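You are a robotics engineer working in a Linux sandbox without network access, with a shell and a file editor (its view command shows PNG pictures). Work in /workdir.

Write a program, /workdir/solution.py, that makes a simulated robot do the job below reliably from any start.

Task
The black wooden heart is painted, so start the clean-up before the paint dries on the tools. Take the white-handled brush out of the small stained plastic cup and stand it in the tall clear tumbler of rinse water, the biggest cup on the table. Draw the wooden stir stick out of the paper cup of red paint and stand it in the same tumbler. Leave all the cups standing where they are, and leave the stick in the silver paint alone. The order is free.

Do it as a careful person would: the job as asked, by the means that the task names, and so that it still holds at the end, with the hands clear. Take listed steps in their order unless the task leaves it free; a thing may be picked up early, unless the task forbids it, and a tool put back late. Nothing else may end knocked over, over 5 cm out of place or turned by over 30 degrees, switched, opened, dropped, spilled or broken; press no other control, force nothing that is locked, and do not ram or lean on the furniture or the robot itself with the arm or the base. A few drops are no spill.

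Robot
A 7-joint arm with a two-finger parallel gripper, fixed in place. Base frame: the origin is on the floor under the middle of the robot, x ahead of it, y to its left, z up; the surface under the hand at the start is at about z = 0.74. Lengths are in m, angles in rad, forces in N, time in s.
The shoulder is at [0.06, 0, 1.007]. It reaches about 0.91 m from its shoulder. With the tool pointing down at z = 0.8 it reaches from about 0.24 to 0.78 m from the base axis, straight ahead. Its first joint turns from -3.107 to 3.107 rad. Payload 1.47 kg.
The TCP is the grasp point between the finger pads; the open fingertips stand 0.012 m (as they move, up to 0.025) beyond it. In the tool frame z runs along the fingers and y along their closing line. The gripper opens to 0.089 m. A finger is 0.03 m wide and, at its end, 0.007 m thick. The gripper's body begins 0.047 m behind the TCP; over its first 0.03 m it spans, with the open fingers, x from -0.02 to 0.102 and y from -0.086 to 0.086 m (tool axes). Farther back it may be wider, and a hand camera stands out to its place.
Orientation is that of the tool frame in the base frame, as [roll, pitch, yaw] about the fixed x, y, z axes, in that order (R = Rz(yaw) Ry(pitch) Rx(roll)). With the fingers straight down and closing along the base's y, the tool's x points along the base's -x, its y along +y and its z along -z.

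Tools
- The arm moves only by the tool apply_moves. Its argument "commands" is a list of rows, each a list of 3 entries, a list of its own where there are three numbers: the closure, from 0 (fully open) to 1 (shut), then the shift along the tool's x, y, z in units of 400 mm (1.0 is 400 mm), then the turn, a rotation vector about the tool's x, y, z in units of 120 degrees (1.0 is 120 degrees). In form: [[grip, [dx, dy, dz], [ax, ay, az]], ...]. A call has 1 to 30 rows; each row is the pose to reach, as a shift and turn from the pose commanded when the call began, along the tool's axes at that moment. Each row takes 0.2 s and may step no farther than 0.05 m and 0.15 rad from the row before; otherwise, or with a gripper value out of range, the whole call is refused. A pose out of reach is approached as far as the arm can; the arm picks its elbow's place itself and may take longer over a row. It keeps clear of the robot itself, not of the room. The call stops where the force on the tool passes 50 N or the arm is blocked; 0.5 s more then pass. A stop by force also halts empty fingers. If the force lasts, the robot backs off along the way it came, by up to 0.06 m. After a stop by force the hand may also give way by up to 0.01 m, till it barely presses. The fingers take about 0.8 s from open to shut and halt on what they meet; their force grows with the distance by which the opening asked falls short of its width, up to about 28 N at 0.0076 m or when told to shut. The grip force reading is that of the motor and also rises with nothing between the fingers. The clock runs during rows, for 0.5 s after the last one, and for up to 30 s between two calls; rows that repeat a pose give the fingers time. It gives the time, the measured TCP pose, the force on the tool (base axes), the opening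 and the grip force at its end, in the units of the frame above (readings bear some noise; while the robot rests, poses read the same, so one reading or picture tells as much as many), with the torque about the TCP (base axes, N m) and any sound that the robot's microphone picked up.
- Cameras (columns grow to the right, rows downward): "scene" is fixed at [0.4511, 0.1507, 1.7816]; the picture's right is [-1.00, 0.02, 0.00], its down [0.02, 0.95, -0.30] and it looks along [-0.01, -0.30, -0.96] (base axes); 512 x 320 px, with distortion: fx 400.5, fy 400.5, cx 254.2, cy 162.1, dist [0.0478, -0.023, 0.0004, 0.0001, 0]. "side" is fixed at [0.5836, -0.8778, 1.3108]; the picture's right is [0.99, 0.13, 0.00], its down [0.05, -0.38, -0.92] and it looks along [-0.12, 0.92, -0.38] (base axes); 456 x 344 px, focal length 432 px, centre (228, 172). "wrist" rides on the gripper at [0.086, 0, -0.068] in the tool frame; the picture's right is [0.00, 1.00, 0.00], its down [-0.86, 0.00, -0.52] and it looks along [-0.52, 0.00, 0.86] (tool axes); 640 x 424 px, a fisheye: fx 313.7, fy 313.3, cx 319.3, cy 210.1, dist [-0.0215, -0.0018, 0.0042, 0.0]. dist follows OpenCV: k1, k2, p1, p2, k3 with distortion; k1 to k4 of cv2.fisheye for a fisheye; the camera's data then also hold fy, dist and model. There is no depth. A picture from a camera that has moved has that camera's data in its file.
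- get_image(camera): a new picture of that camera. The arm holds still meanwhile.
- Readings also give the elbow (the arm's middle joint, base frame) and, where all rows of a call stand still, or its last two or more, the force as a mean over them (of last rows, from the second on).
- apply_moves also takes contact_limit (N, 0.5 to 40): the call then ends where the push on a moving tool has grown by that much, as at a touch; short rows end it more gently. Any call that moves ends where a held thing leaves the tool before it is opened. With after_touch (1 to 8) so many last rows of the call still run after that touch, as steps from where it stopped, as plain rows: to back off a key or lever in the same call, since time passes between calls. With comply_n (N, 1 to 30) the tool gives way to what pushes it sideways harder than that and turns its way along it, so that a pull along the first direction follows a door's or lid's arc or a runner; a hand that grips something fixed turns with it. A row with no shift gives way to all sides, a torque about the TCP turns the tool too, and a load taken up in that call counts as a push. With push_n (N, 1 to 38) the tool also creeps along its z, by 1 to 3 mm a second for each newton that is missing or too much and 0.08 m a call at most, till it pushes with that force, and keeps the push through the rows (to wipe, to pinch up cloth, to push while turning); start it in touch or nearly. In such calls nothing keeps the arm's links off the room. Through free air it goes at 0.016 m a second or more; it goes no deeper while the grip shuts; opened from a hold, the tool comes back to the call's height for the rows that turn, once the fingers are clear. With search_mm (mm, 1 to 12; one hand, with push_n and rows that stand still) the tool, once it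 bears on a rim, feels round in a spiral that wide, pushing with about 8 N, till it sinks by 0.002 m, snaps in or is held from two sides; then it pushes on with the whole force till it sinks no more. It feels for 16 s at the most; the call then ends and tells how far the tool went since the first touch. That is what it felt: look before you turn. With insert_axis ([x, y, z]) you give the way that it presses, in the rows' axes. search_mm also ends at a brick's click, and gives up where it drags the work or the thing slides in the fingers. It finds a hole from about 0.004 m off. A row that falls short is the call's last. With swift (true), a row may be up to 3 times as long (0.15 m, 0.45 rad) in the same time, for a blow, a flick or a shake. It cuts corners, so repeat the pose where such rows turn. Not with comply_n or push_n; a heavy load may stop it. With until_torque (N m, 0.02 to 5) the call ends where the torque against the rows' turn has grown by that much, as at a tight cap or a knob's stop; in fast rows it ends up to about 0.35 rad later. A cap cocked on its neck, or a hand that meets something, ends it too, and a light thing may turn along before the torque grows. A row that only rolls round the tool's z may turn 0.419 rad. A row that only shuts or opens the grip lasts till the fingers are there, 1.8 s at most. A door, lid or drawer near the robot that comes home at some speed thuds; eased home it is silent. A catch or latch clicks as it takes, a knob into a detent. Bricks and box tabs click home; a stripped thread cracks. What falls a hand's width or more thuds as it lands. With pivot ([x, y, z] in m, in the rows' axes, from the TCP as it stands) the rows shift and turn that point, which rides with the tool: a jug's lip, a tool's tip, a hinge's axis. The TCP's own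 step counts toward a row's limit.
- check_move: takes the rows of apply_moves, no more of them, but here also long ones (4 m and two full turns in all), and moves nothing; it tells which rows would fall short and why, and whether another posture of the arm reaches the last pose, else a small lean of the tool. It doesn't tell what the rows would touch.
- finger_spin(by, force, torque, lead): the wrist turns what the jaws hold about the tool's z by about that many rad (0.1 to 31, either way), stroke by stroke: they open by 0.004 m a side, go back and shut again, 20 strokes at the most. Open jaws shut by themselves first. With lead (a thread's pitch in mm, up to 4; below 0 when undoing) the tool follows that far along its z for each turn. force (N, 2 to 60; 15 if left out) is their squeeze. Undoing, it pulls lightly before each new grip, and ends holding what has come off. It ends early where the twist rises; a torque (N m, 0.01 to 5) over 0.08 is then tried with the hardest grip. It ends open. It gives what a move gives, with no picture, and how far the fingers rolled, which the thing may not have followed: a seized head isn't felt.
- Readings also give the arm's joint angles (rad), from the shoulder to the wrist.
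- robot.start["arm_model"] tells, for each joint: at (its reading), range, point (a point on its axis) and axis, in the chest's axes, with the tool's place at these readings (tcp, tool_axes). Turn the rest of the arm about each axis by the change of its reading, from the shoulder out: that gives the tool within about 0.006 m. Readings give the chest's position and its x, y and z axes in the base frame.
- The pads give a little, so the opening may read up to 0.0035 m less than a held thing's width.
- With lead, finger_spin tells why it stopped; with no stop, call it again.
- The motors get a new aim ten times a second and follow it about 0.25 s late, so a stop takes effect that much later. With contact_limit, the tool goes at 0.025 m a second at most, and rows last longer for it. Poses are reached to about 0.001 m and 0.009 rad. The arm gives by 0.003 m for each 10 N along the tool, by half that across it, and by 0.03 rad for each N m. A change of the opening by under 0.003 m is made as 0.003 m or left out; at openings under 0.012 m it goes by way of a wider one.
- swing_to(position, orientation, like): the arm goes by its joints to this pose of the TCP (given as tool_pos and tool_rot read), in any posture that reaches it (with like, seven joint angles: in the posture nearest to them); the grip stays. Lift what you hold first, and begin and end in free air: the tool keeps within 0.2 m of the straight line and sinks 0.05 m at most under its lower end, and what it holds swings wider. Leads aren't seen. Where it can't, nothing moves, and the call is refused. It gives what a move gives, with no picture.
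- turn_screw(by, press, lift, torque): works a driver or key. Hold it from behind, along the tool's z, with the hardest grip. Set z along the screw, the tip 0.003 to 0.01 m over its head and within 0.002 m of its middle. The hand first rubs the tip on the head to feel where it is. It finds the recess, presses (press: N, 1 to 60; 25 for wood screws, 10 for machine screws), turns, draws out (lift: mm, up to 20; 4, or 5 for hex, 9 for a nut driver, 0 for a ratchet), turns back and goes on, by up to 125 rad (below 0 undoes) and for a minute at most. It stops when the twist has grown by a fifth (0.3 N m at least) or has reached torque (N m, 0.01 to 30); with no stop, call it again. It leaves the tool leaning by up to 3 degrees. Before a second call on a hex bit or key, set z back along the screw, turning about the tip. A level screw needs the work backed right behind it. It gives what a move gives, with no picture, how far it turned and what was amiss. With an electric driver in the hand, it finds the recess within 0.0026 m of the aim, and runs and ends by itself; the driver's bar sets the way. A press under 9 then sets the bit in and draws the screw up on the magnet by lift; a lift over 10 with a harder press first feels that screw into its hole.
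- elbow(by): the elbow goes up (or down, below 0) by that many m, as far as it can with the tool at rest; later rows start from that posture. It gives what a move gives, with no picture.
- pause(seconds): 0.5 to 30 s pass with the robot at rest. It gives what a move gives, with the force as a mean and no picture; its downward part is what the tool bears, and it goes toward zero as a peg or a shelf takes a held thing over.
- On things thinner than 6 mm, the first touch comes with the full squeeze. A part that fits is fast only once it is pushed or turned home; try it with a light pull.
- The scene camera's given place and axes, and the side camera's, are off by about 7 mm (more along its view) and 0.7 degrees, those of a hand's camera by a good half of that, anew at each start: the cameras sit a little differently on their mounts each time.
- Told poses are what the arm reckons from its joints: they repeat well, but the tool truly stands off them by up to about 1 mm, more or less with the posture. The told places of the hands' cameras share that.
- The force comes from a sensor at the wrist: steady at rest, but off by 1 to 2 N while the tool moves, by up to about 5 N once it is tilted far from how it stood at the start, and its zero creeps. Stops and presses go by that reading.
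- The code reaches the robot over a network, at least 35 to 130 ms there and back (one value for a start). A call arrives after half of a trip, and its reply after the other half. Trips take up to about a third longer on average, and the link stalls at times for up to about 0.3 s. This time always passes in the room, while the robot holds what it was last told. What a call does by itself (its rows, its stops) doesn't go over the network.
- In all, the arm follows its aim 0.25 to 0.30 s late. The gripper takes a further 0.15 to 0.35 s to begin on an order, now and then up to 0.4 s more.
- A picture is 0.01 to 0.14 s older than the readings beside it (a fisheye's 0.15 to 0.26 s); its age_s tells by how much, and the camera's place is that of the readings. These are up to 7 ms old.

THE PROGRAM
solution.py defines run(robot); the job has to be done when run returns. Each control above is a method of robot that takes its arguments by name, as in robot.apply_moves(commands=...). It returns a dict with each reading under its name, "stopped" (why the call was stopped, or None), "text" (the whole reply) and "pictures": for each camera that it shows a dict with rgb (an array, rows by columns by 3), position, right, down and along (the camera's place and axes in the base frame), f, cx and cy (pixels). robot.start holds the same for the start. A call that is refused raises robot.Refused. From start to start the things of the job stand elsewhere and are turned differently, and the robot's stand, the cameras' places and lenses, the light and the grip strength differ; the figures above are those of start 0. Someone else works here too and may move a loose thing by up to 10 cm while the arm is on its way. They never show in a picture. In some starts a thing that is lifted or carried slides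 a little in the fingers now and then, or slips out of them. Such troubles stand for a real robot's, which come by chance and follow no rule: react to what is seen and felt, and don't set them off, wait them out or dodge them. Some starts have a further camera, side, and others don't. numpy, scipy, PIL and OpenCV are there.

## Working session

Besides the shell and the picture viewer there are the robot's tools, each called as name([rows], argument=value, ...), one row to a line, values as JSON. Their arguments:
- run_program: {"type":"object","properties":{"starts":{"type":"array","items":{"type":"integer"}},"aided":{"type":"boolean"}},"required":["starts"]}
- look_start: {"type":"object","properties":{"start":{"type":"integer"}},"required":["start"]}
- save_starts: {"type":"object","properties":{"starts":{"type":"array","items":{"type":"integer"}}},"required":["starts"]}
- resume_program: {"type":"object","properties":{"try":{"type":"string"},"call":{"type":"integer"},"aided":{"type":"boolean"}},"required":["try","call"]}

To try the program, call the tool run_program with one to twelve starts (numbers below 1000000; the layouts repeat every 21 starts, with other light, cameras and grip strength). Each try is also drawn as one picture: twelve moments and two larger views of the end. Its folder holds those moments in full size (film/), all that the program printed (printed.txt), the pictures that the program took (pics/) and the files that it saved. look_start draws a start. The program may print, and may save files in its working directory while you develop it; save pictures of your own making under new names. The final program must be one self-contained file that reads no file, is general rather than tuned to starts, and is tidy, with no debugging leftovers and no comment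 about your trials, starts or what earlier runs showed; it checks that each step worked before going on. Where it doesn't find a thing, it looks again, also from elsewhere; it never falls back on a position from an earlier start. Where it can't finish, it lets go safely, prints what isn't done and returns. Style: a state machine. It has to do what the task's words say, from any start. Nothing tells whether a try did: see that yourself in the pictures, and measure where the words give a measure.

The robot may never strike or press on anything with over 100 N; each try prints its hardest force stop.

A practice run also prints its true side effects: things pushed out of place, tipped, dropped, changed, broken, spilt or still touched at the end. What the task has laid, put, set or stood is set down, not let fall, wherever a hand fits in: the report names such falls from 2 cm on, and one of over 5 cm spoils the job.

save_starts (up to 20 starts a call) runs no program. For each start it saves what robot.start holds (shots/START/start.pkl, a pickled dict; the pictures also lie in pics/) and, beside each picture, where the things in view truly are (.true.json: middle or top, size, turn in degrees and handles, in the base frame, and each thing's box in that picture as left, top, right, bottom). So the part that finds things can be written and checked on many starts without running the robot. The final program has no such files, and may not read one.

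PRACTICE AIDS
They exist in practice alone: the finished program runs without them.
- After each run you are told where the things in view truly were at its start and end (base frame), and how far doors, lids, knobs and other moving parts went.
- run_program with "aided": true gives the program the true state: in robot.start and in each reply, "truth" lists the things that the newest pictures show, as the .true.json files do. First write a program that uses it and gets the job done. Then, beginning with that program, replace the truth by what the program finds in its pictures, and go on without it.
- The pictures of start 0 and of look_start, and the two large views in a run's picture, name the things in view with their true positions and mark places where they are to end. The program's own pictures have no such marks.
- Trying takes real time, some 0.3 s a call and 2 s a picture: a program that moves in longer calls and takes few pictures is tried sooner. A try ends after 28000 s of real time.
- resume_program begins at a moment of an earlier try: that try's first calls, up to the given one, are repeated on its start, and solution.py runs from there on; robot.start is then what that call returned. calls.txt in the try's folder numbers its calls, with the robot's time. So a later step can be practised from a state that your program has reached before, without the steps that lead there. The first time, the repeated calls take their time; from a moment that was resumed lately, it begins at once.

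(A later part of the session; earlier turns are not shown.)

```bash
cd /workdir; cat src/50_plan.py src/60_job.py
```

```text
GRASP_OPENING, RELEASE_OPENING = 0.036, 0.022
GRIP_DEPTH = 0.012
SIGHT = 0.38  # what is looked at lies this far off the fingers' direction, in the clear part of the picture
TRAVEL_HEIGHT = TABLE + TALLEST + 0.08


@dataclass
class Way:
    """Places of the hand, all with one rotation."""
    rot: np.ndarray

    def shifted(self, shift):
        return replace(self, **{name: pos + shift for name, pos in vars(self).items() if name != "rot"})


@dataclass
class Pick(Way):
    """The way to take a tool, in the order in which its places are passed."""
    hover: np.ndarray
    ready: np.ndarray
    grasp: np.ndarray
    drawn: np.ndarray
    lifted: np.ndarray


@dataclass
class Place(Way):
    """The way to stand a held tool in the tumbler."""
    check: np.ndarray
    hover: np.ndarray
    entry: np.ndarray
    down: np.ndarray


def at_height(pos, height):
    return np.array([pos[0], pos[1], height])


def carry_height(kind):
    return TABLE + TALLEST + kind.length - GRIP_DEPTH


def euler_grid(order, *degrees):
    """All combinations of the angles, as rotation matrices and as rows of radians."""
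    angles = np.radians(np.stack(np.meshgrid(*degrees, indexing="ij"), -1).reshape(-1, len(degrees)))
    return Rotation.from_euler(order, angles).as_matrix(), angles


def placed(points, positions, rots):
    return positions[:, None] + points @ rots.transpose(0, 2, 1)


def strain(kin, positions, rots):
    """Cost of poses for the arm: a tilted hand, a low camera, and the wrist very near or very far."""
    span = np.linalg.norm(positions - 0.25 * rots[:, :, 2] - kin.points[0], axis=1)
    tilt = np.arccos(np.clip(-rots[:, 2, 2], -1, 1))
    return (tilt / 0.8) ** 2 - 0.5 * rots[:, 2, 0] + 3 * ramp(span, 0.695, 0.74) ** 2 + 3 * ramp(-span, -0.3, -0.21) ** 2


def reachable(kin, positions, rot):
    """Whether the arm can pass through the places in one upright posture."""
    q = kin.posture(positions[0], rot)
    for pos in positions[1:]:
        q = None if q is None else kin.solve(pos, rot, q)
    return q is not None


def look_options(eye, target, kin):
    """Tool poses that put the camera at the eye, or as near as the arm allows, aimed at the target; best first."""
    outward, distance = unit(eye * (1, 1, 0)), np.hypot(*eye[:2])
    for radius in np.linspace(max(distance, 0.3), np.clip(distance, 0.42, 0.72), 6):
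        place = radius * outward + eye[2] * UP
        rots, angles = euler_grid("ZY", np.arange(-120, 121, 30), np.degrees(SIGHT))
        rots = frame(target - place, outward) @ rots
        positions = place - rots @ CAMERA_IN_TOOL
        for k in np.argsort(strain(kin, positions, rots) + 0.3 * angles[:, 0] ** 2)[:4]:
            yield positions[k], rots[k]


def pick_options(rod, clutter, kin):
    """Ways to take a tool by its clean end, best first.

    The fingers close across the tool, slanted against it and spun round it. A flat tool is taken by its edges.
    The camera should see the tool from the side on the way in.
    """
    spins = (0, 180) if rod.kind.flat else np.arange(0, 360, 15)
    rots, angles = euler_grid("ZYZ", spins, np.arange(180, 271, 5), (0, 180))
    rots, slant = frame(rod.axis, UP) @ rots, angles[:, 1] - np.pi
    grip, draw = rod.point(GRIP_DEPTH), 0.075 * unit(UP + rod.axis * rod.axis[2])
    tips = box_points(hand_boxes(rod.kind.width)[:6:5], 1)
    grasps = grip + np.outer(np.maximum(TABLE + 0.0005 - grip[2] - (rots[:, 2] @ tips.T).min(1), 0), UP)
    readies = grasps - 0.05 * rots[:, :, 2]
    hand = box_points(hand_boxes(GRASP_OPENING), 0.012)
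    points = placed(hand, grasps, rots)
    end_on = ramp(unit(readies + rots @ CAMERA_IN_TOOL - rod.top) @ rod.axis, 0.8, 0.9)
    cost = strain(kin, grasps + draw, rots) + (slant / 0.55) ** 2 + 3 * end_on
    cost += 0.1 * (clutter.crowding(points) + clutter.crowding(placed(hand, readies, rots)))
    usable = np.flatnonzero((rots[:, 2, 2] < -0.4) & (points[..., 2].min(1) > TABLE - 0.001))
    for k in sorted(usable, key=cost.__getitem__)[:60]:
        rot, ready, grasp = rots[k], readies[k], grasps[k]
        lifted = at_height(grasp + draw, carry_height(rod.kind)) - 0.05 * unit(grasp * (1, 1, 0))
        pick = Pick(rot, at_height(ready, TRAVEL_HEIGHT), ready, grasp, grasp + draw, lifted)
        if reachable(kin, [pick.hover, ready, grasp, pick.drawn, lifted], rot):
            yield pick


def wall_gap(points, tumbler):
    """How far points that come straight down stay from the tumbler's wall; below 0 never."""
    radius = np.linalg.norm(points[..., :2] - tumbler[:2], axis=-1)
    height = points[..., 2] - TABLE
    inner = BOTTOM_RADIUS + (RIM_RADIUS - BOTTOM_RADIUS) * ramp(height, 0, RIM_HEIGHT)
    return np.hypot(np.maximum(np.maximum(inner - radius, radius - RIM_RADIUS), 0), np.maximum(height - RIM_HEIGHT, 0))


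def place_options(held, tumbler, taken, clutter, kin, rot_now):
    """Ways to stand a held tool (given in the tool frame) in the tumbler beside the taken points, best first.

    The tool goes down to the bottom; only where the hand doesn't fit in does it stop a little short.
    """
    leans, angles = euler_grid("ZYZ", np.arange(0, 360, 30), (6, 14, 22, 30), np.arange(0, 360, 30))
    rots = leans @ frame(held.axis, np.array([0.0, 1.0, 0.0])).T
    bottoms = tumbler + BOTTOM_HEIGHT * UP - 0.045 * leans[:, :, 2] * (1, 1, 0) - rots @ held.foot
    effort = np.maximum(strain(kin, bottoms, rots), strain(kin, bottoms + TALLEST * UP, rots))
    effort += (angles[:, 1] / 0.55) ** 2 + 0.15 * (3 - (rots * rot_now).sum((1, 2)))
    offsets = np.vstack([radius * heading(np.arange(n) * 2 * np.pi / n) for radius, n in ((0, 1), (0.008, 6), (0.016, 12))])
    bottoms = (bottoms[:, None] + offsets).reshape(-1, 3)
    rots, effort = rots.repeat(len(offsets), 0), effort.repeat(len(offsets))
    hand = box_points(hand_boxes(RELEASE_OPENING), 0.012)
    for short in (0, 0.008, 0.016, 0.03):
        downs = bottoms + short * UP
        points, lines = placed(hand, downs, rots), placed(held.line(), downs, rots)
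        hand_gap = wall_gap(points, tumbler).min(1)
        rod_gap = wall_gap(lines, tumbler).min(1) - held.kind.width / 2
        cost = effort + 3 * ramp(-hand_gap, -0.016, 0) ** 2 + 3 * ramp(-rod_gap, -0.018, 0) ** 2
        cost += 0.03 * clutter.crowding(points)
        for point in taken:
            nearest = np.linalg.norm(lines[..., :2] - point[:2], axis=-1).min(1)
            cost += 12 / len(taken) * ramp(-nearest, -0.02, -0.005)
        cost[(hand_gap < 0.006) | (rod_gap < 0.003) | (points[..., 2].min(1) < TABLE + 0.01)] = np.inf
        best = cost.reshape(-1, len(offsets)).argmin(1) + np.arange(0, len(cost), len(offsets))
        for k in sorted(best[np.isfinite(cost[best])], key=cost.__getitem__)[:80]:
            rot, down = rots[k], downs[k]
            hover = at_height(down, carry_height(held.kind))
            eye, ray = hover + rot @ CAMERA_IN_TOOL, rot @ (-np.sin(SIGHT), 0, np.cos(SIGHT))
            aim = eye + ray * (TABLE + RIM_HEIGHT / 2 - eye[2]) / ray[2]
            check = hover + (tumbler - aim) * (1, 1, 0)
            if ray[2] < -0.5 and reachable(kin, [check, hover, down], rot):
                entry = down + (RIM_HEIGHT + 0.015 - short) * UP
                yield Place(rot, check, hover, entry, down if short else down - 0.008 * UP)
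class State(Enum):
    SURVEY = auto()
    CHOOSE = auto()
    LOCATE = auto()
    APPROACH = auto()
    GRASP = auto()
    DRAW = auto()
    CARRY = auto()
    LOWER = auto()
    RELEASE = auto()
    CONFIRM = auto()
    PUT_BACK = auto()
    FINISHED = auto()


# Camera stations over the table: bearing from the robot (degrees), distance of the camera and of its aim.
STATIONS = [[(0, 0.42, 0.42), (10, 0.73, 0.77), (-15, 0.74, 0.77), (-40, 0.54, 0.57)],
            [(-35, 0.74, 0.80), (-65, 0.62, 0.66), (-45, 0.40, 0.36)],
            [(35, 0.40, 0.36), (60, 0.60, 0.63), (32, 0.72, 0.78)]]
STATION_HEIGHT, CLOSE_HEIGHT = TABLE + 0.47, TABLE + 0.38
LIMITS = {State.SURVEY: 5, State.LOCATE: 8, State.GRASP: 5, State.CARRY: 14}


class Job:
    """The state machine: each state is a method that returns the next state."""

    def __init__(self, robot):
        self.robot, self.arm = robot, Arm(robot)
        self.todo, self.done = [STICK, BRUSH], []
        self.visits = Counter()
        self.mount_shift = None
        self.views, self.rods, self.tumbler = [], {}, None
        self.pick = self.place = self.held = None
        self.touches, self.doubted = [], []

    kind = property(lambda self: self.todo[0])

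    def run(self):
        state = State.SURVEY
        while state is not State.FINISHED:
            self.visits[state] += 1
            if self.visits[state] > LIMITS.get(state, 40):
                state = self.give_up("too many attempts")
            else:
                state = getattr(self, state.name.lower())()
        self.rise()
        for kind in (STICK, BRUSH):
            print(f"The {kind.name} stands in the tumbler." if kind in self.done
                  else f"NOT DONE: the {kind.name} is not seen standing in the tumbler.")

    # States

    def survey(self):
        """Look over the table, from more and more places, till the tumbler and the tool in turn are found."""
        self.views = []
        for stations, least in zip(STATIONS, (SURE, LIKELY, POSSIBLE)):
            for bearing, distance, aim in stations:
                outward = heading(np.radians(bearing))
                self.look_from(distance * outward + STATION_HEIGHT * UP, aim * outward + TABLE * UP)
            if not self.views:
                continue
            self.calibrate()
            if not self.held:
                for kind in self.todo:
                    self.rods[kind] = find_rod(kind, self.views, WORKSPACE, least, doubted=self.doubted)
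            if self.rods[self.kind] and self.find_tumbler():
                return State.CARRY if self.held else State.LOCATE
        return self.give_up("the tumbler is not found" if self.rods.get(self.kind) else "it is not found")

    def choose(self):
        """Turn to the next tool."""
        self.visits.clear()
        if not self.todo:
            return State.FINISHED
        return State.LOCATE if self.tumbler is not None and self.rods.get(self.kind) else State.SURVEY

    def locate(self):
        """Measure the tool from close by, from both sides of the plane that it leans in."""
        guess = self.rods[self.kind]
        if guess.stands_in(self.tumbler):
            return State.CONFIRM
        views = self.inspect(guess.middle, guess.axis, (110, -110))
        rod = find_rod(self.kind, views, around(guess.middle, 0.16), LIKELY, guess) if views else None
        if rod is None:
            self.doubted.append(guess)
            return State.SURVEY
        self.rods[self.kind] = rod
        return State.LOCATE if np.linalg.norm(rod.top - guess.top) > 0.02 else State.APPROACH

    def approach(self):
        """Bring the open fingers before the tool's end and see that it is still there."""
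        arm, rod = self.arm, self.rods[self.kind]
        clutter = Clutter(self.views, rod.top)
        clutter.clear(rod.line(), 0.012 + 0.025 * rod.axis[2], min(rod.top[2] - 0.04, TABLE + 0.065))
        clutter.fill([self.tumbler], RIM_RADIUS + 0.01, TABLE + RIM_HEIGHT + 0.01)
        for pick in islice(pick_options(rod, clutter, arm.kin), 5):
            way = [(pos, pick.rot) for pos in (pick.ready, pick.grasp, pick.drawn, pick.lifted)]
            if self.travel(pick.hover, pick.rot) and arm.can_move(way):
                break
        else:
            return self.give_up("it is out of reach")
        arm.set_opening(GRASP_OPENING)
        if not arm.move(way[:1]):
            return State.LOCATE
        shift, score = find_shift(rod, self.look())
        if score < 0.3 or np.linalg.norm(shift) > 0.01:
            return State.LOCATE
        across = pick.rot[:, 1] * (shift @ pick.rot[:, 1])
        self.pick, self.rods[self.kind] = pick.shifted(across), rod.transformed(across)
        return State.GRASP

    def grasp(self):
        """Slip the fingers round the tool's end, shut them and feel that it is between them."""
        arm, pick = self.arm, self.pick
        if arm.move([(pick.ready, pick.rot)], step=0.025) and arm.move([(pick.grasp, pick.rot)], step=0.012):
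            arm.set_opening(0)
            if self.is_holding():
                self.held = self.rods[self.kind].transformed(-arm.rot.T @ arm.pos, arm.rot.T)
                return State.DRAW
            arm.set_opening(GRASP_OPENING)
        arm.move([(pick.ready, pick.rot)], step=0.02)
        return State.LOCATE

    def draw(self):
        """Draw the tool out, clear of its cup's rim, and lift it over everything on the table."""
        arm, pick = self.arm, self.pick
        if arm.move([(pick.drawn, pick.rot)], step=0.012):
            arm.move([(pick.lifted, pick.rot)], step=0.03)
        self.touches = []
        return State.CARRY if self.is_holding() else self.lost()

    def carry(self):
        """Bring the tool over the tumbler and see that the tumbler is still there."""
        arm = self.arm
        self.rise()
        clutter = Clutter(self.views, self.tumbler)
        clutter.clear([self.tumbler], RIM_RADIUS + 0.03, TABLE)
        taken = [p for kind in self.done for p in self.rods[kind].line()[::2]] + self.touches
        for place in islice(place_options(self.held, self.tumbler, taken, clutter, arm.kin, arm.rot), 8):
            way = [(pos, place.rot) for pos in (place.check, place.hover, place.down)]
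            arrived = arm.move(way[:1]) if arm.can_move(way) else False
            if not arrived and self.is_holding():
                arrived = self.travel(*way[0]) and arm.can_move(way[1:])
            if not self.is_holding():
                return self.lost()
            if arrived:
                break
        else:
            return self.give_up("the tumbler is out of reach")
        foot, score = find_tumblers([self.look()], around(self.tumbler, 0.17), 0.001)[0]
        if score < 0.35:
            return State.SURVEY
        shift = self.tumbler_is_at(foot)
        self.place = place.shifted(shift)
        return State.CARRY if np.linalg.norm(shift) > 0.012 else State.LOWER

    def lower(self):
        """Lower the tool into the tumbler by touch, till it stands on the bottom."""
        arm, place = self.arm, self.place
        placed_well = arm.move([(place.hover, place.rot), (place.entry, place.rot)], step=0.03) and self.sees_tumbler()
        if placed_well:
            if arm.move([(place.down + 0.028 * UP, place.rot)], step=0.005, contact_limit=2.5):
                arm.move([(place.down, place.rot)], step=0.002, contact_limit=2.5)
            foot = self.held.transformed(arm.pos, arm.rot).foot
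            short = arm.pos[2] - place.down[2]
            again = any(abs(foot[2] - touch[2]) < 0.003 for touch in self.touches)
            self.touches.append(foot)
            placed_well = (short < 0.02 or (again and short < 0.045)) and self.sees_tumbler()
        if not self.is_holding():
            return self.lost()
        return State.RELEASE if placed_well else State.CARRY

    def release(self):
        """Open just wide enough to free the tool, and leave straight upward."""
        arm = self.arm
        arm.set_opening(RELEASE_OPENING)
        self.rods[self.kind], self.held = self.held.transformed(arm.pos, arm.rot), None
        arm.move([(arm.pos + 0.06 * UP, arm.rot)], step=0.012)
        return State.CONFIRM

    def confirm(self):
        """See from three sides that the tool stands in the tumbler."""
        views = self.inspect(self.tumbler + RIM_HEIGHT / 2 * UP, self.rods[self.kind].axis, (60, 180, -60))
        if not views:
            return State.SURVEY
        area = around(self.tumbler, 0.17)
        foot, score = find_tumblers(views, area, 0.001)[0]
        rod = find_rod(self.kind, views, area, POSSIBLE)
        if score < 0.28 or rod is None:
            return State.SURVEY
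        self.tumbler_is_at(foot)
        self.rods[self.kind] = rod
        if not rod.stands_in(self.tumbler):
            return State.LOCATE
        self.done.append(self.todo.pop(0))
        return State.CHOOSE

    def put_back(self):
        """Return the held tool to where it came from, or else set it down right here, and let go."""
        arm, pick = self.arm, self.pick
        if self.travel(pick.lifted, pick.rot) and arm.move([(pick.drawn, pick.rot)], step=0.02):
            arm.move([(pick.grasp, pick.rot)], step=0.003, contact_limit=2.5)
        else:
            arm.move([(at_height(arm.pos, TABLE), arm.rot)], step=0.003, contact_limit=2.5)
        arm.set_opening(GRASP_OPENING)
        arm.move([(arm.pos - 0.05 * arm.rot[:, 2], arm.rot)], step=0.02)
        self.held = None
        return State.CHOOSE

    # Transitions shared by several states

    def lost(self):
        """The tool has left the fingers: it has to be found anew."""
        print(f"The {self.kind.name} slipped out of the fingers; looking for it.")
        self.held = None
        return State.SURVEY

    def give_up(self, reason):
        print(f"Leaving the {self.todo.pop(0).name}: {reason}.")
        return State.PUT_BACK if self.held else State.CHOOSE

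    # Moving and looking

    def is_holding(self):
        return self.arm.width > 0.0007

    def rise(self):
        arm = self.arm
        height = carry_height(self.held.kind) if self.held else TRAVEL_HEIGHT
        if arm.pos[2] < height - 0.005:
            arm.move([(at_height(arm.pos, height), arm.rot)], step=0.03)

    def travel(self, pos, rot):
        """Go to a pose high over the table."""
        self.rise()
        return self.arm.travel(pos, rot)

    def look(self):
        picture = self.robot.get_image(camera="wrist")["pictures"]["wrist"]
        shift = np.zeros(3) if self.mount_shift is None else self.mount_shift
        return View(picture, self.arm.pos, self.arm.rot, self.arm.width, shift)

    def look_from(self, eye, target):
        """Add a picture from the eye's place, or from as near to it as the arm gets."""
        self.rise()
        if not self.held and self.arm.width < OPEN_WIDTH - 0.005:
            self.arm.set_opening(OPEN_WIDTH)
        if any(self.arm.travel(*pose) for pose in look_options(eye, target, self.arm.kin)):
            self.views.append(self.look())

    def inspect(self, target, lean, bearings):
        """Close pictures of a target from bearings (degrees) counted from a direction; none if fewer than two."""
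        count = len(self.views)
        eyes = [at_height(target, CLOSE_HEIGHT) + 0.1 * heading(np.arctan2(lean[1], lean[0]) + np.radians(bearing))
                for bearing in bearings]
        for eye in sorted(eyes, key=lambda eye: np.linalg.norm(eye - self.arm.pos)):
            self.look_from(eye, target)
        return self.views[count:] if len(self.views) > count + 1 else []

    def calibrate(self):
        """Correct the camera's place by where the open fingertips show in the pictures."""
        if self.mount_shift is None and not self.held:
            self.mount_shift = find_mount_shift(self.views)
            if self.mount_shift is not None:
                self.views = [View(v.picture, v.pos, v.rot, v.opening, self.mount_shift) for v in self.views]

    def find_tumbler(self):
        """Find the tumbler in the pictures so far, with a closer look where they leave doubt."""
        for foot, score in find_tumblers(self.views, WORKSPACE, 0.002):
            if 0.2 < score < 0.45:
                views = self.inspect(foot + RIM_HEIGHT / 2 * UP, foot, (50, -50))
                foot, score = find_tumblers(views, around(foot, 0.1), 0.001)[0] if views else (foot, 0)
            if score > 0.42:
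                self.tumbler_is_at(foot)
                return True
        return False

    def tumbler_is_at(self, foot):
        """Note a new place of the tumbler and of what stands in it; gives the shift."""
        shift = np.zeros(3) if self.tumbler is None else foot - self.tumbler
        self.tumbler = foot
        for kind in self.done:
            self.rods[kind] = self.rods[kind].transformed(shift)
        return shift

    def sees_tumbler(self):
        there, beside = rim_scores(self.look(), self.tumbler)
        return there > max(0.4, 0.75 * beside)


def run(robot):
    Job(robot).run()
```

```bash
cd /workdir; cat src/30_view.py src/40_find.py
```

```text
def fingertip_reach(opening):
    """How far the fingertips stand beyond the TCP; they swing on links as the gripper shuts."""
    return np.sqrt(0.055 ** 2 - (opening / 2 - 0.009) ** 2) - 0.030


def hand_boxes(opening):
    """The hand, wrist and camera as boxes in the tool frame, each (x from, to, y from, to, z from, to)."""
    gap, tip = opening / 2, fingertip_reach(opening)
    side = [(-0.015, 0.015, gap, gap + 0.007, tip - 0.012, tip),
            (-0.016, 0.016, gap, gap + 0.012, tip - 0.040, tip - 0.012),
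            (-0.018, 0.018, gap, gap + 0.024, tip - 0.055, tip - 0.040),
            (-0.019, 0.019, gap, gap + 0.036, tip - 0.070, tip - 0.052),
            (-0.020, 0.020, 0.0, 0.062 + 0.55 * gap, -0.100, -0.047)]
    mirrored = [(x0, x1, -y1, -y0, z0, z1) for x0, x1, y0, y1, z0, z1 in side]
    return side + mirrored + [(-0.030, 0.030, -0.055, 0.055, -0.100, -0.062),
                              (-0.040, 0.040, -0.055, 0.055, -0.250, -0.100),
                              (-0.065, -0.040, -0.030, 0.030, -0.145, -0.100),
                              (-0.075, 0.075, -0.075, 0.075, -0.300, -0.200),
                              (0.060, 0.110, -0.025, 0.025, -0.100, -0.047)]


def box_points(boxes, spacing):
    """Points on the faces of the boxes."""
    points = []
    for box in boxes:
        ticks = [np.linspace(a, b, 2 + int((b - a) / spacing)) for a, b in zip(box[::2], box[1::2])]
        grid = np.stack(np.meshgrid(*ticks, indexing="ij"), -1)
        inside = np.zeros(grid.shape[:3], bool)
        inside[1:-1, 1:-1, 1:-1] = True
        points.append(grid[~inside])
    return np.vstack(points)


def ramp(value, low, high):
    return np.clip((value - low) / (high - low), 0, 1)


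def disc(diameter):
    return cv2.getStructuringElement(cv2.MORPH_ELLIPSE, (diameter, diameter))


class View:
    """One picture of the wrist camera: its geometry, and maps of what the pixels look like."""

    def __init__(self, picture, pos, rot, opening, mount_shift=np.zeros(3)):
        self.picture, self.pos, self.rot, self.opening = picture, pos, rot, opening
        self.eye = np.array(picture["position"]) + rot @ mount_shift
        self.axes = np.array([picture["right"], picture["down"], picture["along"]], float)
        self.shape = picture["rgb"].shape[:2]

    def project(self, points):
        """Pixel columns and rows of points in the base frame."""
        camera = self.picture
        local = ((points - self.eye) @ self.axes.T).astype(np.float32)
        radius = np.hypot(local[..., 0], local[..., 1]) + 1e-9
        angle = np.arctan2(radius, local[..., 2])
        square = np.minimum(angle * angle, 2)
        k1, k2, k3, k4 = (float(k) for k in camera["dist"])
        scale = angle * (1 + square * (k1 + square * (k2 + square * (k3 + square * k4)))) / radius
        return (float(camera["cx"]) + float(camera["f"]) * scale * local[..., 0],
                float(camera["cy"]) + float(camera["fy"]) * scale * local[..., 1])

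    def sample(self, image, points):
        """Values of a map at points in the base frame; zero outside the picture."""
        cols, rows = self.project(points)
        pad = -cols.size % 1024
        maps = [np.pad(a.ravel(), (0, pad)).reshape(-1, 1024) for a in (cols, rows)]
        values = cv2.remap(image, *maps, cv2.INTER_LINEAR)
        return values.reshape(-1, *image.shape[2:])[:cols.size].reshape(cols.shape + image.shape[2:])

    @cached_property
    def seen(self):
        """1 where the picture shows the room, 0 on the hand and outside the lens's circle."""
        mask = np.zeros(self.shape, np.uint8)
        cv2.circle(mask, (int(self.picture["cx"]), int(self.picture["cy"])), int(1.02 * self.picture["f"]), 1, -1)
        mask[int(0.92 * self.shape[0]):] = 0
        for box in hand_boxes(self.opening)[:11]:
            corners = np.column_stack(self.project(self.pos + box_points([box], 1) @ self.rot.T))
            cv2.fillConvexPoly(mask, cv2.convexHull(np.round(corners).astype(np.int32)), 0)
        return cv2.erode(mask, disc(7)).astype(np.float32)

    @cached_property
    def colours(self):
        """Logarithms of brightness, red over green and green over blue, all zero for the table's paper."""
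        rgb = cv2.GaussianBlur(self.picture["rgb"].astype(np.float32), (0, 0), 0.7) + 6
        pixels = rgb[self.seen > 0][::5]
        level = pixels.mean(1)
        paper = np.median(pixels[level > 0.8 * np.percentile(level, 95)], axis=0)
        red, green, blue = np.log(rgb / paper).transpose(2, 0, 1)
        return np.log((rgb / paper).mean(2)), red - green, green - blue

    @cached_property
    def bare(self):
        """1 on wide, even, pale stretches of the picture and the shadows' edges between them: the bare table."""
        light, warm, yellow = self.colours
        slope = np.hypot(*np.gradient(cv2.GaussianBlur(light, (0, 0), 1.1)))
        pale = (light > -0.9) & (np.hypot(warm, yellow) < 0.3) & (self.seen > 0)
        labels = ndimage.label(cv2.morphologyEx(np.uint8(pale & (slope < 0.013)), cv2.MORPH_OPEN, disc(7)))[0]
        wide = np.float32((np.bincount(labels.ravel()) > 5000)[labels] & (labels > 0))
        return cv2.morphologyEx(wide, cv2.MORPH_CLOSE, disc(13)) * (pale & (slope < 0.026))

    @cached_property
    def stick_maps(self):
        """Channels: how wood-coloured a pixel is, whether it may be the stick's wood, or its red paint, and seen."""
        _, warm, yellow = self.colours
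        wood = 1.5 * np.clip(np.minimum(warm, yellow), 0, 0.3) * (1 - ramp(np.maximum(warm, yellow), 0.5, 0.75))
        red = ramp(warm - np.maximum(yellow, 0), 0.15, 0.5)
        return np.dstack([wood, ramp(wood, 0.03, 0.12), red, self.seen])

    @cached_property
    def brush_maps(self):
        """Channels: how bright a pixel is, whether it may be the white handle, or the thin black neck, and seen."""
        light, warm, yellow = self.colours
        grey = 1 - ramp(np.hypot(warm, yellow), 0.25, 0.45)
        thin = ramp(cv2.morphologyEx(np.exp(light), cv2.MORPH_BLACKHAT, disc(19)), 0.08, 0.22)
        return np.dstack([light, grey * ramp(light, -0.7, -0.35),
                          grey * thin * ramp(-light, 0.35, 0.8), self.seen])


def find_mount_shift(views):
    """How far the camera sits from its told place, from where the open fingertips appear; None if unseen."""
    view = views[0]
    darkness = 1 - ramp(np.exp(np.max([v.colours[0] for v in views], 0)), 0.3, 0.6)
    corners = np.array([[0.0145, side * (view.opening / 2 + 0.0035), 0.012] for side in (-1, 1)])
    corners = view.pos + corners @ view.rot.T
    found = []
    for col, row in np.column_stack(view.project(corners)).astype(int):
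        window = darkness[row - 35:row + 40, col - 40:col + 40]
        labels = ndimage.label(ndimage.binary_opening(window > 0.5, np.ones((3, 5))))[0]
        finger = labels == np.bincount(labels[-1], minlength=2)[1:].argmax() + 1
        top = finger.any(1).argmax()
        if top < 3 or not 6 <= finger[top + 2].sum() <= 28:
            return None
        tip = (window * ndimage.binary_dilation(finger, iterations=2))[top - 3:top + 4]
        middle = ndimage.center_of_mass(tip)[1]
        edge = top + 3.5 - tip[:, int(middle) - 2:int(middle) + 4].sum(0).mean()
        found.append((col - 40 + middle, row - 35 + edge))
    fit = optimize.least_squares(
        lambda shift: (np.column_stack(view.project(corners - view.rot @ shift)) - found).ravel(),
        np.full(3, 1e-3), diff_step=0.1, x_scale=1e-3)
    return fit.x if np.linalg.norm(fit.x) < 0.016 and np.abs(fit.fun).max() < 4 else None
@dataclass(frozen=True)
class Kind:
    """A tool: a pale shaft from its top on, then a mark (paint or neck), measured from the top."""
    name: str
    length: float
    width: float
    shaft: float
    mark: tuple
    maps: str
    shaded: float
    flat: bool


STICK = Kind("stir stick", 0.114, 0.010, 0.059, (0.064, 0.090), "stick_maps", 0.0, True)
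BRUSH = Kind("brush", 0.160, 0.008, 0.091, (0.095, 0.114), "brush_maps", 0.8, False)
RIM_RADIUS, RIM_HEIGHT, BOTTOM_RADIUS, BOTTOM_HEIGHT = 0.043, 0.110, 0.033, 0.004
WATER_RADIUS, WATER_HEIGHTS = 0.038, (0.026, 0.036, 0.046)
TALLEST = 0.19
SURE, LIKELY, POSSIBLE = 0.45, 0.32, 0.2  # scores of a tool in pictures
WORKSPACE = (0.1, 1.0, -0.85, 0.85)


@dataclass
class Rod:
    """Where a tool is: its top end and the direction from its foot to its top."""
    kind: Kind
    top: np.ndarray
    axis: np.ndarray
    score: float = 0.0

    def point(self, from_top):
        return self.top - np.multiply.outer(from_top, self.axis)

    foot = property(lambda self: self.point(self.kind.length))
    middle = property(lambda self: self.point(self.kind.length / 2))

    def line(self):
        return self.point(np.linspace(0, self.kind.length, 25))

    def transformed(self, pos, rot=np.eye(3)):
        return Rod(self.kind, pos + rot @ self.top, rot @ self.axis, self.score)

    def stands_in(self, tumbler):
        offset = self.foot - tumbler
        return np.hypot(*offset[:2]) < RIM_RADIUS + 0.005 and offset[2] < 0.03 and self.axis[2] > 0.6


def soft(value, scale):
    value = np.maximum(value, 0)
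    return value / (value + scale)


def rod_evidence(kind, view, tops, axes):
    """For many guesses of a tool: how well its shaft, mark and end show in a view, and how much is in view."""
    along = np.r_[np.linspace(0.003, kind.shaft - 0.003, 12), np.linspace(*kind.mark, 4), -0.003, -0.007]
    across = np.array([-0.75, -0.25, 0, 0.25, 0.75]) * kind.width
    spine = tops[:, None] - along[:, None] * axes[:, None]
    sideways = np.cross(axes, unit(tops - view.eye))
    values = view.sample(getattr(view, kind.maps), spine[:, :, None] + across[:, None] * unit(sideways)[:, None, None])
    level, looks, mark, seen = np.moveaxis(values, -1, 0)
    seen = seen.min(2) * ramp(np.linalg.norm(sideways, axis=1, keepdims=True), 0.08, 0.25)
    contrast = level[..., 1:4].mean(2, keepdims=True) - level[..., ::4]
    bright, dark = (np.sqrt(soft(side, 0.08).prod(2)) for side in (contrast, -contrast - 0.01))
    ridge = np.maximum(bright, kind.shaded * dark) * looks[..., 1:4].mean(2) * seen
    shaft = ridge[:, :12].sum(1) / np.maximum(seen[:, :12].sum(1), 6)
    marked = (mark[..., 1:4].mean(2) * (1 - kind.shaded * (1 - ramp(dark, 0.2, 0.7))) * seen)[:, 12:16].mean(1)
    return shaft, marked, ridge[:, 16:].mean(1), seen[:, :12].mean(1)


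def rod_score(kind, views, tops, axes, mark_weight=0.85):
    """Agreement of the three best views with each guess, from 0 to about 0.8; it takes two to score fully."""
    evidence = np.stack([rod_evidence(kind, view, tops, axes) for view in views], 1)
    best = np.argsort(-evidence[0] * (0.25 + evidence[1]) - 1e-3 * evidence[3], axis=0)[:3]
    shaft, marked, beyond, seen = np.take_along_axis(evidence, best[None], 1)
    weight = seen / np.maximum(seen.sum(0), 1.9)
    shaft, beyond = (shaft * weight).sum(0), (beyond * weight).sum(0)
    marked = np.sort(marked, axis=0)[-2:].mean(0)
    lowest = np.minimum(tops[:, 2], tops[:, 2] - kind.length * axes[:, 2]) - TABLE
    unsupported = np.abs(lowest - np.clip(lowest, -0.008, 0.065))
    return (shaft - 0.25 * beyond) * (1 - mark_weight * (1 - marked)) - 20 * unsupported


def refine_rod(rod, views):
    """Improve a guess by a random search that narrows round by round and heeds the mark more and more."""
    random = np.random.default_rng(0)
    half = rod.kind.shaft / 2
    middle, axis = rod.point(half), rod.axis
    for spread, mark_weight in zip(np.geomspace(0.0035, 0.0004, 10), np.linspace(0.3, 1.2, 10).clip(0, 0.85)):
        middles = middle + spread * (random.normal(size=(160, 3)) + 2 * random.normal(size=(160, 1)) * axis)
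        axes = unit(axis + 0.7 * spread / half * random.normal(size=(160, 3)))
        middles[0], axes[0] = middle, axis
        scores = rod_score(rod.kind, views, middles + half * axes, axes, mark_weight)
        best = np.argsort(-scores)[:4]
        middle, axis = middles[best].mean(0), unit(axes[best].mean(0))
    return Rod(rod.kind, middle + half * axis, axis, scores[best].mean())


def lattice(area, step, heights):
    """Points over an area (x from, to, y from, to), indexed by x, y and height."""
    ticks = np.arange(area[0], area[1], step), np.arange(area[2], area[3], step), np.atleast_1d(heights)
    return np.stack(np.meshgrid(*ticks, indexing="ij"), -1).astype(np.float32)


def around(point, reach):
    return point[0] - reach, point[0] + reach, point[1] - reach, point[1] + reach


def joint_map(kind, view):
    """How much each pixel looks like the place where a tool's shaft meets its mark."""
    level, looks, mark, seen = cv2.split(getattr(view, kind.maps))
    bright, dark = (cv2.morphologyEx(level, way, disc(15)) for way in (cv2.MORPH_TOPHAT, cv2.MORPH_BLACKHAT))
    ridge = cv2.blur(soft(np.maximum(bright, 0.5 * kind.shaded * dark) - 0.02, 0.1) * looks * seen, (3, 3))
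    joint = np.zeros_like(ridge)
    for way in heading(np.arange(32) * np.pi / 16)[:, :2]:
        shaft = sum(np.roll(ridge, np.round(pixels * way).astype(int), (0, 1)) for pixels in range(3, 28, 4)) / 7
        marked = sum(np.roll(mark, np.round(pixels * way).astype(int), (0, 1)) for pixels in (-2, -5)) / 2
        joint = np.maximum(joint, shaft * shaft * marked)
    return np.dstack([cv2.GaussianBlur(np.sqrt(joint), (0, 0), 1.2) * seen, seen])


def find_rods(kind, views, area):
    """Likely places of a tool in an area, best first: lines through points where the views show its mark begin."""
    points = lattice(area, 0.003, np.arange(TABLE - 0.003, TABLE + 0.09, 0.003))
    votes, count = np.moveaxis(sum(view.sample(joint_map(kind, view), points) for view in views), -1, 0)
    volume = votes / np.maximum(count, 2)
    seeds = np.argwhere((volume == ndimage.maximum_filter(volume, 5)) & (volume > 0.1))
    seeds = seeds[np.argsort(-volume[tuple(seeds.T)])[:50]]
    rise = np.linspace(0, 1, 900) ** 1.2
    axes = heading(2.39996 * np.arange(len(rise))) * np.sqrt(1 - rise ** 2)[:, None] + np.outer(rise, UP)
    guesses = []
    for point in points[tuple(seeds.T)]:
        tops = point + (kind.shaft + 0.002) * axes
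        scores = rod_score(kind, views, tops, axes, mark_weight=0.3)
        for _ in range(2):
            k = scores.argmax()
            guesses.append(Rod(kind, tops[k], axes[k], scores[k]))
            scores[axes @ axes[k] > 0.9] = -1
    guesses = sorted(guesses, key=lambda rod: -rod.score)[:25]
    return sorted((refine_rod(guess, views) for guess in guesses), key=lambda rod: -rod.score)


def find_rod(kind, views, area, least, guess=None, doubted=()):
    """The tool in an area, or None. It takes the least score, the shaft in two views and the mark in one."""
    rods = find_rods(kind, views, area) + ([refine_rod(guess, views)] if guess else [])
    for rod in sorted(rods, key=lambda rod: -rod.score):
        shafts, marks, _, _ = np.hstack([rod_evidence(kind, view, rod.top[None], rod.axis[None]) for view in views])
        fresh = all(np.linalg.norm(rod.middle - other.middle) > 0.03 for other in doubted if other.kind is kind)
        if rod.score > least and np.sum(shafts > 0.2) > 1 and marks.max() > 0.5 and (fresh or rod.score > SURE):
            return rod
    return None


def find_shift(rod, view):
    """The level shift of a tool that fits one picture best, and how well it fits."""
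    shifts = lattice(around((0, 0), 0.024), 0.001, 0).reshape(-1, 3)
    axes = np.tile(rod.axis, (len(shifts), 1))
    scores = 1.9 * rod_score(rod.kind, [view], rod.top + shifts, axes, mark_weight=0.3)
    best = np.argmax(scores - 3 * np.linalg.norm(shifts, axis=1))
    return shifts[best], scores[best]


def circle_votes(view, area, step, height, radius, water):
    """For each centre in an area: how much of a level circle round it lies on an edge, and is in view.

    The edge of the water is darker inside and has grey within it; the rim's may be of either kind.
    """
    maps = np.dstack([*view.colours, view.seen])
    light, warm, yellow, seen = np.moveaxis(view.sample(maps, lattice(area, step, TABLE + height)[:, :, 0]), -1, 0)
    seen = cv2.erode(np.ascontiguousarray(seen), disc(3))
    dx, dy = np.gradient(ndimage.gaussian_filter(light, 0.0008 / step), step)
    size = int(radius / step) + 5
    x, y = np.mgrid[-size:size + 1, -size:size + 1] * step
    distance, angle = np.hypot(x, y), np.arctan2(y, x)
    ring = np.exp(-0.5 * ((distance - radius) / (0.0008 + 0.3 * step)) ** 2)
    ring /= ring.sum()

    def total(image, kernel):
        return cv2.filter2D((image * seen).astype(np.float32), -1, kernel, borderType=cv2.BORDER_CONSTANT)

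    if water:
        strength = np.sqrt(dx * dx + dy * dy + 12 ** 2)
        votes = total(dx / strength, ring * np.cos(angle)) + total(dy / strength, ring * np.sin(angle))
        grey = (np.hypot(warm, yellow) < 0.25) & (light > -1.1)
        inside = (distance < radius) / np.sum(distance < radius)
        votes *= ramp(total(grey, inside) / (total(1, inside) + 1e-3), 0.5, 0.75)
    else:
        strength = dx * dx + dy * dy + 7 ** 2
        votes = (total((dx * dx - dy * dy) / strength, ring * np.cos(2 * angle))
                 + total(2 * dx * dy / strength, ring * np.sin(2 * angle)))
    return np.array([votes, total(1, ring)])


def find_tumblers(views, area, step):
    """Likely places of the tumbler's foot, by its rim and its water, best first, with scores up to about 0.8."""
    def agreement(*circle):
        votes, count = sum(circle_votes(view, area, step, *circle) for view in views)
        return np.maximum(votes, 0) / np.maximum(count, 0.55 * min(len(views), 3))

    water = np.max([agreement(height, WATER_RADIUS, True) for height in WATER_HEIGHTS], 0)
    score = np.sqrt(agreement(RIM_HEIGHT, RIM_RADIUS, False) * water)
    peaks = np.argwhere(score == ndimage.maximum_filter(score, int(0.08 / step)))
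    peaks = peaks[np.argsort(-score[tuple(peaks.T)])[:3]]
    return [(np.array([area[0] + i * step, area[2] + j * step, TABLE]), float(score[i, j])) for i, j in peaks]


def rim_scores(view, tumbler):
    """How well a close picture shows a rim at the tumbler's known place, and at best anywhere beside it."""
    area = around(tumbler, 0.1)
    votes, count = circle_votes(view, area, 0.001, RIM_HEIGHT, RIM_RADIUS, False)
    distance = np.linalg.norm(lattice(area, 0.001, TABLE)[:, :, 0] - tumbler, axis=-1)
    score = votes / np.maximum(count, 0.4)
    return score[distance < 0.007].max(), score[distance > 0.012].max()


class Clutter:
    """How likely each place round a point is taken by something, or lies under something.

    A place is free if any picture shows the bare table through it or nothing joins it to the table, and likely
    free if its colour differs from picture to picture.
    """
    STEP = 0.006

    def __init__(self, views, centre):
        self.cells = lattice(around(centre, 0.3), self.STEP, np.arange(TABLE + 0.008, TABLE + TALLEST, self.STEP))
        hidden = sum(view.sample(view.bare, self.cells) for view in views) < 0.99
        labels = ndimage.label(hidden, np.ones((3, 3, 3)))[0]
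        hidden &= np.isin(labels, labels[:, :, 0])
        values = np.array([view.sample(np.dstack([*view.colours, view.seen]), self.cells[hidden]) for view in views])
        colours, seen = values[..., :3] * (0.6, 1, 1), values[..., 3:]
        weights = seen / (seen.sum(0) + 1e-3)
        spread = (np.abs(colours - (colours * weights).sum(0)) * weights).sum(0).max(1)
        self.risk = np.zeros(hidden.shape)
        self.risk[hidden] = 1 - 0.92 * ramp(spread, 0.08, 0.22)
        self.risk = np.maximum.accumulate(self.risk[:, :, ::-1], axis=2)[:, :, ::-1]

    def near(self, points, radius):
        return np.any([np.linalg.norm(self.cells[:, :, 0, :2] - p[:2], axis=-1) < radius for p in points], axis=0)

    def clear(self, points, radius, above):
        self.risk[self.near(points, radius)] *= self.cells[0, 0, :, 2] < above

    def fill(self, points, radius, below):
        self.risk[self.near(points, radius)] = self.cells[0, 0, :, 2] < below

    def crowding(self, points):
        """The risk of each row of points, summed."""
        cells = np.moveaxis((points - self.cells[0, 0, 0]) / self.STEP, -1, 0)
        return ndimage.map_coordinates(ndimage.gaussian_filter(self.risk, 1), cells, order=1).sum(-1)
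```

```bash
cd /workdir; cat dev/t3.py; echo ------; cat dev/t4.py; echo -----; cat dev/common.py; echo -----; cat dev/shim.py; echo ----; cat dev/build.py; cat dev/s.sh; cat dev/drop_collect.py
```

```text
from bench import *
import tracemalloc
d,T=load(20); kin=m.Kinematics(d)
L=log('010_start41'); l=[l for l in L if l['tag']=='approach'][0]
V=[m.View(x,*x['tool'],x['grip'],l['shift']) for x in L[:6]]
rod=m.Rod(m.STICK,*l['rod']); rot=l['tool'][1]; pos=rod.point(m.GRIP_DEPTH)
held=rod.transformed(-rot.T@pos,rot.T); tb=l['tumbler']
def meas(n,f):
    tracemalloc.start(); t0=time.time(); r=f(); print(n,'%.1fs'%(time.time()-t0),tracemalloc.get_traced_memory()[1]>>20,'MB'); tracemalloc.stop(); return r
c=meas('clutter',lambda:m.Clutter(V,tb))
p=meas('place',lambda:next(m.place_options(held,tb,[],c,kin,rot))); print(p.down[2]+(p.rot@held.foot)[2])
meas('pick',lambda:next(m.pick_options(m.Rod(m.BRUSH,rod.top,rod.axis),c,kin)))
meas('rods',lambda:m.find_rods(m.BRUSH,V,m.WORKSPACE))
meas('tumb',lambda:m.find_tumblers(V,m.WORKSPACE,0.002))
print(len(m.box_points(m.hand_boxes(0.022),0.012)))
------
from bench import *
ims=[]
for d in runs():
    if d<'010': continue
    for l in log(d):
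        if l['tag']=='carry':
            v=m.View(l,*l['tool'],l['grip'],l['shift']); t=truth([l],'rinse cup'); c=m.at_height(t['centre'],m.TABLE) if t else l['tumbler']
            R=m.find_tumblers([v],m.around(l['tumbler'],0.17),0.001)
            area=m.around(c,0.004); P=[]
            for cir in [(m.RIM_HEIGHT,m.RIM_RADIUS,False)]+[(h,m.WATER_RADIUS,True) for h in m.WATER_HEIGHTS]:
                a=m.around(c,0.08); vo,co=m.circle_votes(v,a,0.001,*cir); P.append((vo[77:84,77:84].max(),co[80,80]))
            print(d,l['kind'][:5],np.round([x[1] for x in R],2),((R[0][0]-c)[:2]*1000).round(),np.round(P,2).T.tolist())
            if R[0][1]<0.5:
                im=l['rgb'].copy()
                for h,r in ((m.RIM_HEIGHT,m.RIM_RADIUS),(0.036,m.WATER_RADIUS)):
                    for x,y in zip(*v.project(c+h*m.UP+r*m.heading(np.arange(12)*np.pi/6))): cv2.circle(im,(int(x),int(y)),1,(0,255,0),-1)
                x,y=[int(a) for a in v.project(c+0.06*m.UP)]; ims.append(up(np.pad(im,((99,99),(99,99),(0,0)))[y+9:y+189,x+9:x+189],2))
save('a',grid(ims,4))
-----
import pickle, json, numpy as np, cv2, os
def load(s):
    d=pickle.load(open(f'/workdir/shots/{s}/start.pkl','rb'))
    T={}
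    for c in d['pictures']:
        for t in json.load(open(f'/workdir/shots/{s}/pics/000_{c}.true.json'))['things']:
            T[t['name']]=t
    return d,T
def save(n,im): cv2.imwrite(f'/workdir/v/{n}.png',np.ascontiguousarray(im[...,::-1]) if im.ndim==3 else im)
def up(im,k): return cv2.resize(im,None,fx=k,fy=k,interpolation=cv2.INTER_CUBIC)
def log(run):
    import glob
    return pickle.load(open(f'/workdir/runs/{run}/log.pkl','rb'))
def grid(ims,n,size=None):
    size=size or (ims[0].shape[1],ims[0].shape[0])
    ims=[cv2.resize(i,size) if (i.shape[1],i.shape[0])!=size else i for i in ims]
    while len(ims)%n: ims.append(ims[0]*0)
    return np.vstack([np.hstack(ims[i:i+n]) for i in range(0,len(ims),n)])
import glob
def lib():
    import types
    m=types.ModuleType('m'); src=''.join(open(f).read()+'\n\n' for f in sorted(glob.glob('/workdir/src/*.py')))
    import sys; sys.modules['m']=m; open('/tmp/lib.py','w').write(src); exec(compile(src,'/tmp/lib.py','exec'),m.__dict__); return m
def truth(L,name):
    for l in L[::-1]:
        tr=l['truth']; tr=tr['things'] if isinstance(tr,dict) else tr
        for t in tr:
            if t['name']==name: return t
def taxis(t):
    az=np.radians(t['yaw']-90); k=np.radians(t['tilt']); return np.array([np.cos(az)*np.sin(k),np.sin(az)*np.sin(k),np.cos(k)])
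np.set_printoptions(suppress=True,precision=4,linewidth=160)
-----
import pickle, builtins, time, traceback
np.set_printoptions(suppress=True,precision=4,linewidth=200)
def dbg(*a):
    with open('dbg.txt','a') as f: builtins.print(*a,file=f)
NAMES={STICK:'red stir stick',BRUSH:'art brush'}
class Spy:
    def __init__(s,r): s.r=r; s.start=r.start; s.Refused=r.Refused; s.T={}; s.last=r.start; s.upd(r.start); s.n=0
    def upd(s,rep):
        tr=rep.get('truth')
        if tr is None: return []
        tr=tr['things'] if isinstance(tr,dict) else tr
        s.T.update({t['name']:t for t in tr}); return tr
    def __getattr__(s,n):
        f=getattr(s.r,n)
        def g(**k):
            s.n+=1
            try: rep=f(**k)
            except s.Refused as e: dbg('    REFUSED',n,str(e)[:200]); raise
            if n=='check_move':
                if 'would fall short' in rep: dbg('    check:',rep['text'][:300])
            elif n=='get_image': s.now=s.upd(rep)
            else:
                s.last=rep
                dbg('    #%d'%s.n,n[:5],rep['time_s'],rep['tool_pos'],np.round(rep['joint angles'],1).tolist(),rep['grip_width'],rep['ft_force'],(rep['stopped'] or '')[:110],rep.get('sound',''))
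            return rep
        return g
def tpose(t,kind):
    az=np.radians(t['yaw']-90); k=np.radians(t['tilt']); u=np.array([np.cos(az)*np.sin(k),np.sin(az)*np.sin(k),np.cos(k)])
    return np.array(t['centre']),u
def run(robot):
    spy=Spy(robot); LOG=[]; G=globals()
    class J(Job):
        def look(s):
            v=Job.look(s); p=dict(v.picture); p.update(truth=spy.now,tool=(v.pos,v.rot),grip=v.opening,tag=s.tag,kind=s.todo[0].name,shift=s.mount_shift,tumbler=s.tumbler,
                 held=None if not s.held else (s.held.top,s.held.axis),rod=None if not s.rods.get(s.kind) else (s.rods[s.kind].top,s.rods[s.kind].axis)); LOG.append(p)
            if s.held:
                t=[t for t in spy.now if t['name']==NAMES[s.kind]]
                if t: dbg('   inhand middle true',v.rot.T@(t[0]['centre']-v.pos),'est',s.held.middle)
            return v
    for st in State:
        if st is State.FINISHED: continue
        def mk(n):
            def f(s):
                s.tag=n; dbg('==',n,s.todo[0].name if s.todo else '',spy.last['time_s'])
                if 'HOOK' in G:
                    r=HOOK(s,n,spy)
                    if r: return r
                r=getattr(Job,n)(s)
                if n=='approach' and s.pick: dbg('   pick z',s.pick.rot[:,2],'x',s.pick.rot[:,0],'slant',np.degrees(np.arccos(-s.pick.rot[:,2]@s.rods[s.kind].axis)).round() if s.todo and s.rods.get(s.kind) else '')
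                if n=='carry' and s.place and s.held: dbg('   place z',s.place.rot[:,2],'x',s.place.rot[:,0],'axis',s.place.rot@s.held.axis,'foot',s.place.down+s.place.rot@s.held.foot-s.tumbler)
                return r
            return f
        setattr(J,st.name.lower(),mk(st.name.lower()))
    def wrap(name,show):
        f=G[name]
        def g(*a,**k):
            t0=time.time(); r=f(*a,**k); dbg('  ',name,'%.1fs'%(time.time()-t0),show(r,*a)); return r
        G[name]=g
    def err(r):
        t=spy.T.get(NAMES[r.kind]); return '%.2f mid %s ax %s'%(r.score,r.middle.round(3),r.axis.round(2))+(' err %s'%(r.middle-t['centre']) if t else '')
    wrap('find_rods',lambda r,*a:[round(float(x.score),2) for x in r[:4]])
    wrap('find_rod',lambda r,*a:(a[0].name,err(r) if r else None))
    wrap('rim_scores',lambda r,*a:np.array(r))
    wrap('find_shift',lambda r,*a:r)
    wrap('find_mount_shift',lambda r,*a:r)
    wrap('find_tumblers',lambda r,*a:([round(x[1],2) for x in r],r[0][0],r[0][0][:2]-spy.T['rinse cup']['centre'][:2] if 'rinse cup' in spy.T else ''))
    try: J(spy).run()
    except Exception: dbg(traceback.format_exc()); print('CRASH')
    pickle.dump(LOG,open('log.pkl','wb'))
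----
import glob,sys
src='\n\n'.join(open(f).read() for f in sorted(glob.glob('/workdir/src/*.py')))
src=src.replace('"""\n\n\nfrom coll','"""\nfrom coll')
for extra in sys.argv[1:]: src+='\n\n'+open('/workdir/dev/%s.py'%extra).read()
open('/workdir/solution.py','w').write(src); compile(src,'s','exec')
#!/bin/bash
# summary of dbg logs
for d in "$@"; do echo "--- $d"; grep -v "^    #[0-9]* \(swing\|apply\).*\]  *$" /workdir/runs/$d/dbg.txt | grep -v "find_rods\|mount" | sed 's/np.float64//g; s/array//g; s/dtype=float32//; s/stopped in row/STOP/; s/the force on the tool changed by as much as was asked.*/touch/; s/  */ /g' | cut -c1-${W:-170}; done
def HOOK(s,n,spy):
    a=s.arm; rng=np.random.default_rng(int(spy.start['joint angles'][0]*1000)%997+len(s.todo))
    if n=='survey':
        s.tag='first'
        for bearing,distance,aim in STATIONS[0]:
            o=heading(np.radians(bearing)); s.look_from(distance*o+STATION_HEIGHT*UP,aim*o+TABLE*UP)
        s.calibrate(); s.tumbler=at_height(spy.T['rinse cup']['centre'],TABLE)
        for k in s.todo:
            c,u=tpose(spy.T[NAMES[k]],k); s.rods[k]=Rod(k,c+u*k.length/2,u)
        return State.APPROACH
    if n=='carry':
        f=rng.uniform(0.2,0.8); p=at_height(a.pos+(s.tumbler-a.pos)*f,a.pos[2])
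        a.move([(p,a.rot)]); a.set_opening(0.03); spy.pause(seconds=1.5); s.held=None
        if len(s.todo)==2: s.todo.pop(0); return State.APPROACH
        s.tag='second'
        for bearing,distance,aim in STATIONS[0]+STATIONS[1]:
            o=heading(np.radians(bearing)); s.look_from(distance*o+STATION_HEIGHT*UP,aim*o+TABLE*UP)
        for k in (STICK,BRUSH):
            s.tag=k.name; c,u=tpose(spy.T[NAMES[k]],k); dbg(spy.T[NAMES[k]])
            if c[2]>0.7: s.inspect(c,u,(110,-110))
        return State.FINISHED
```

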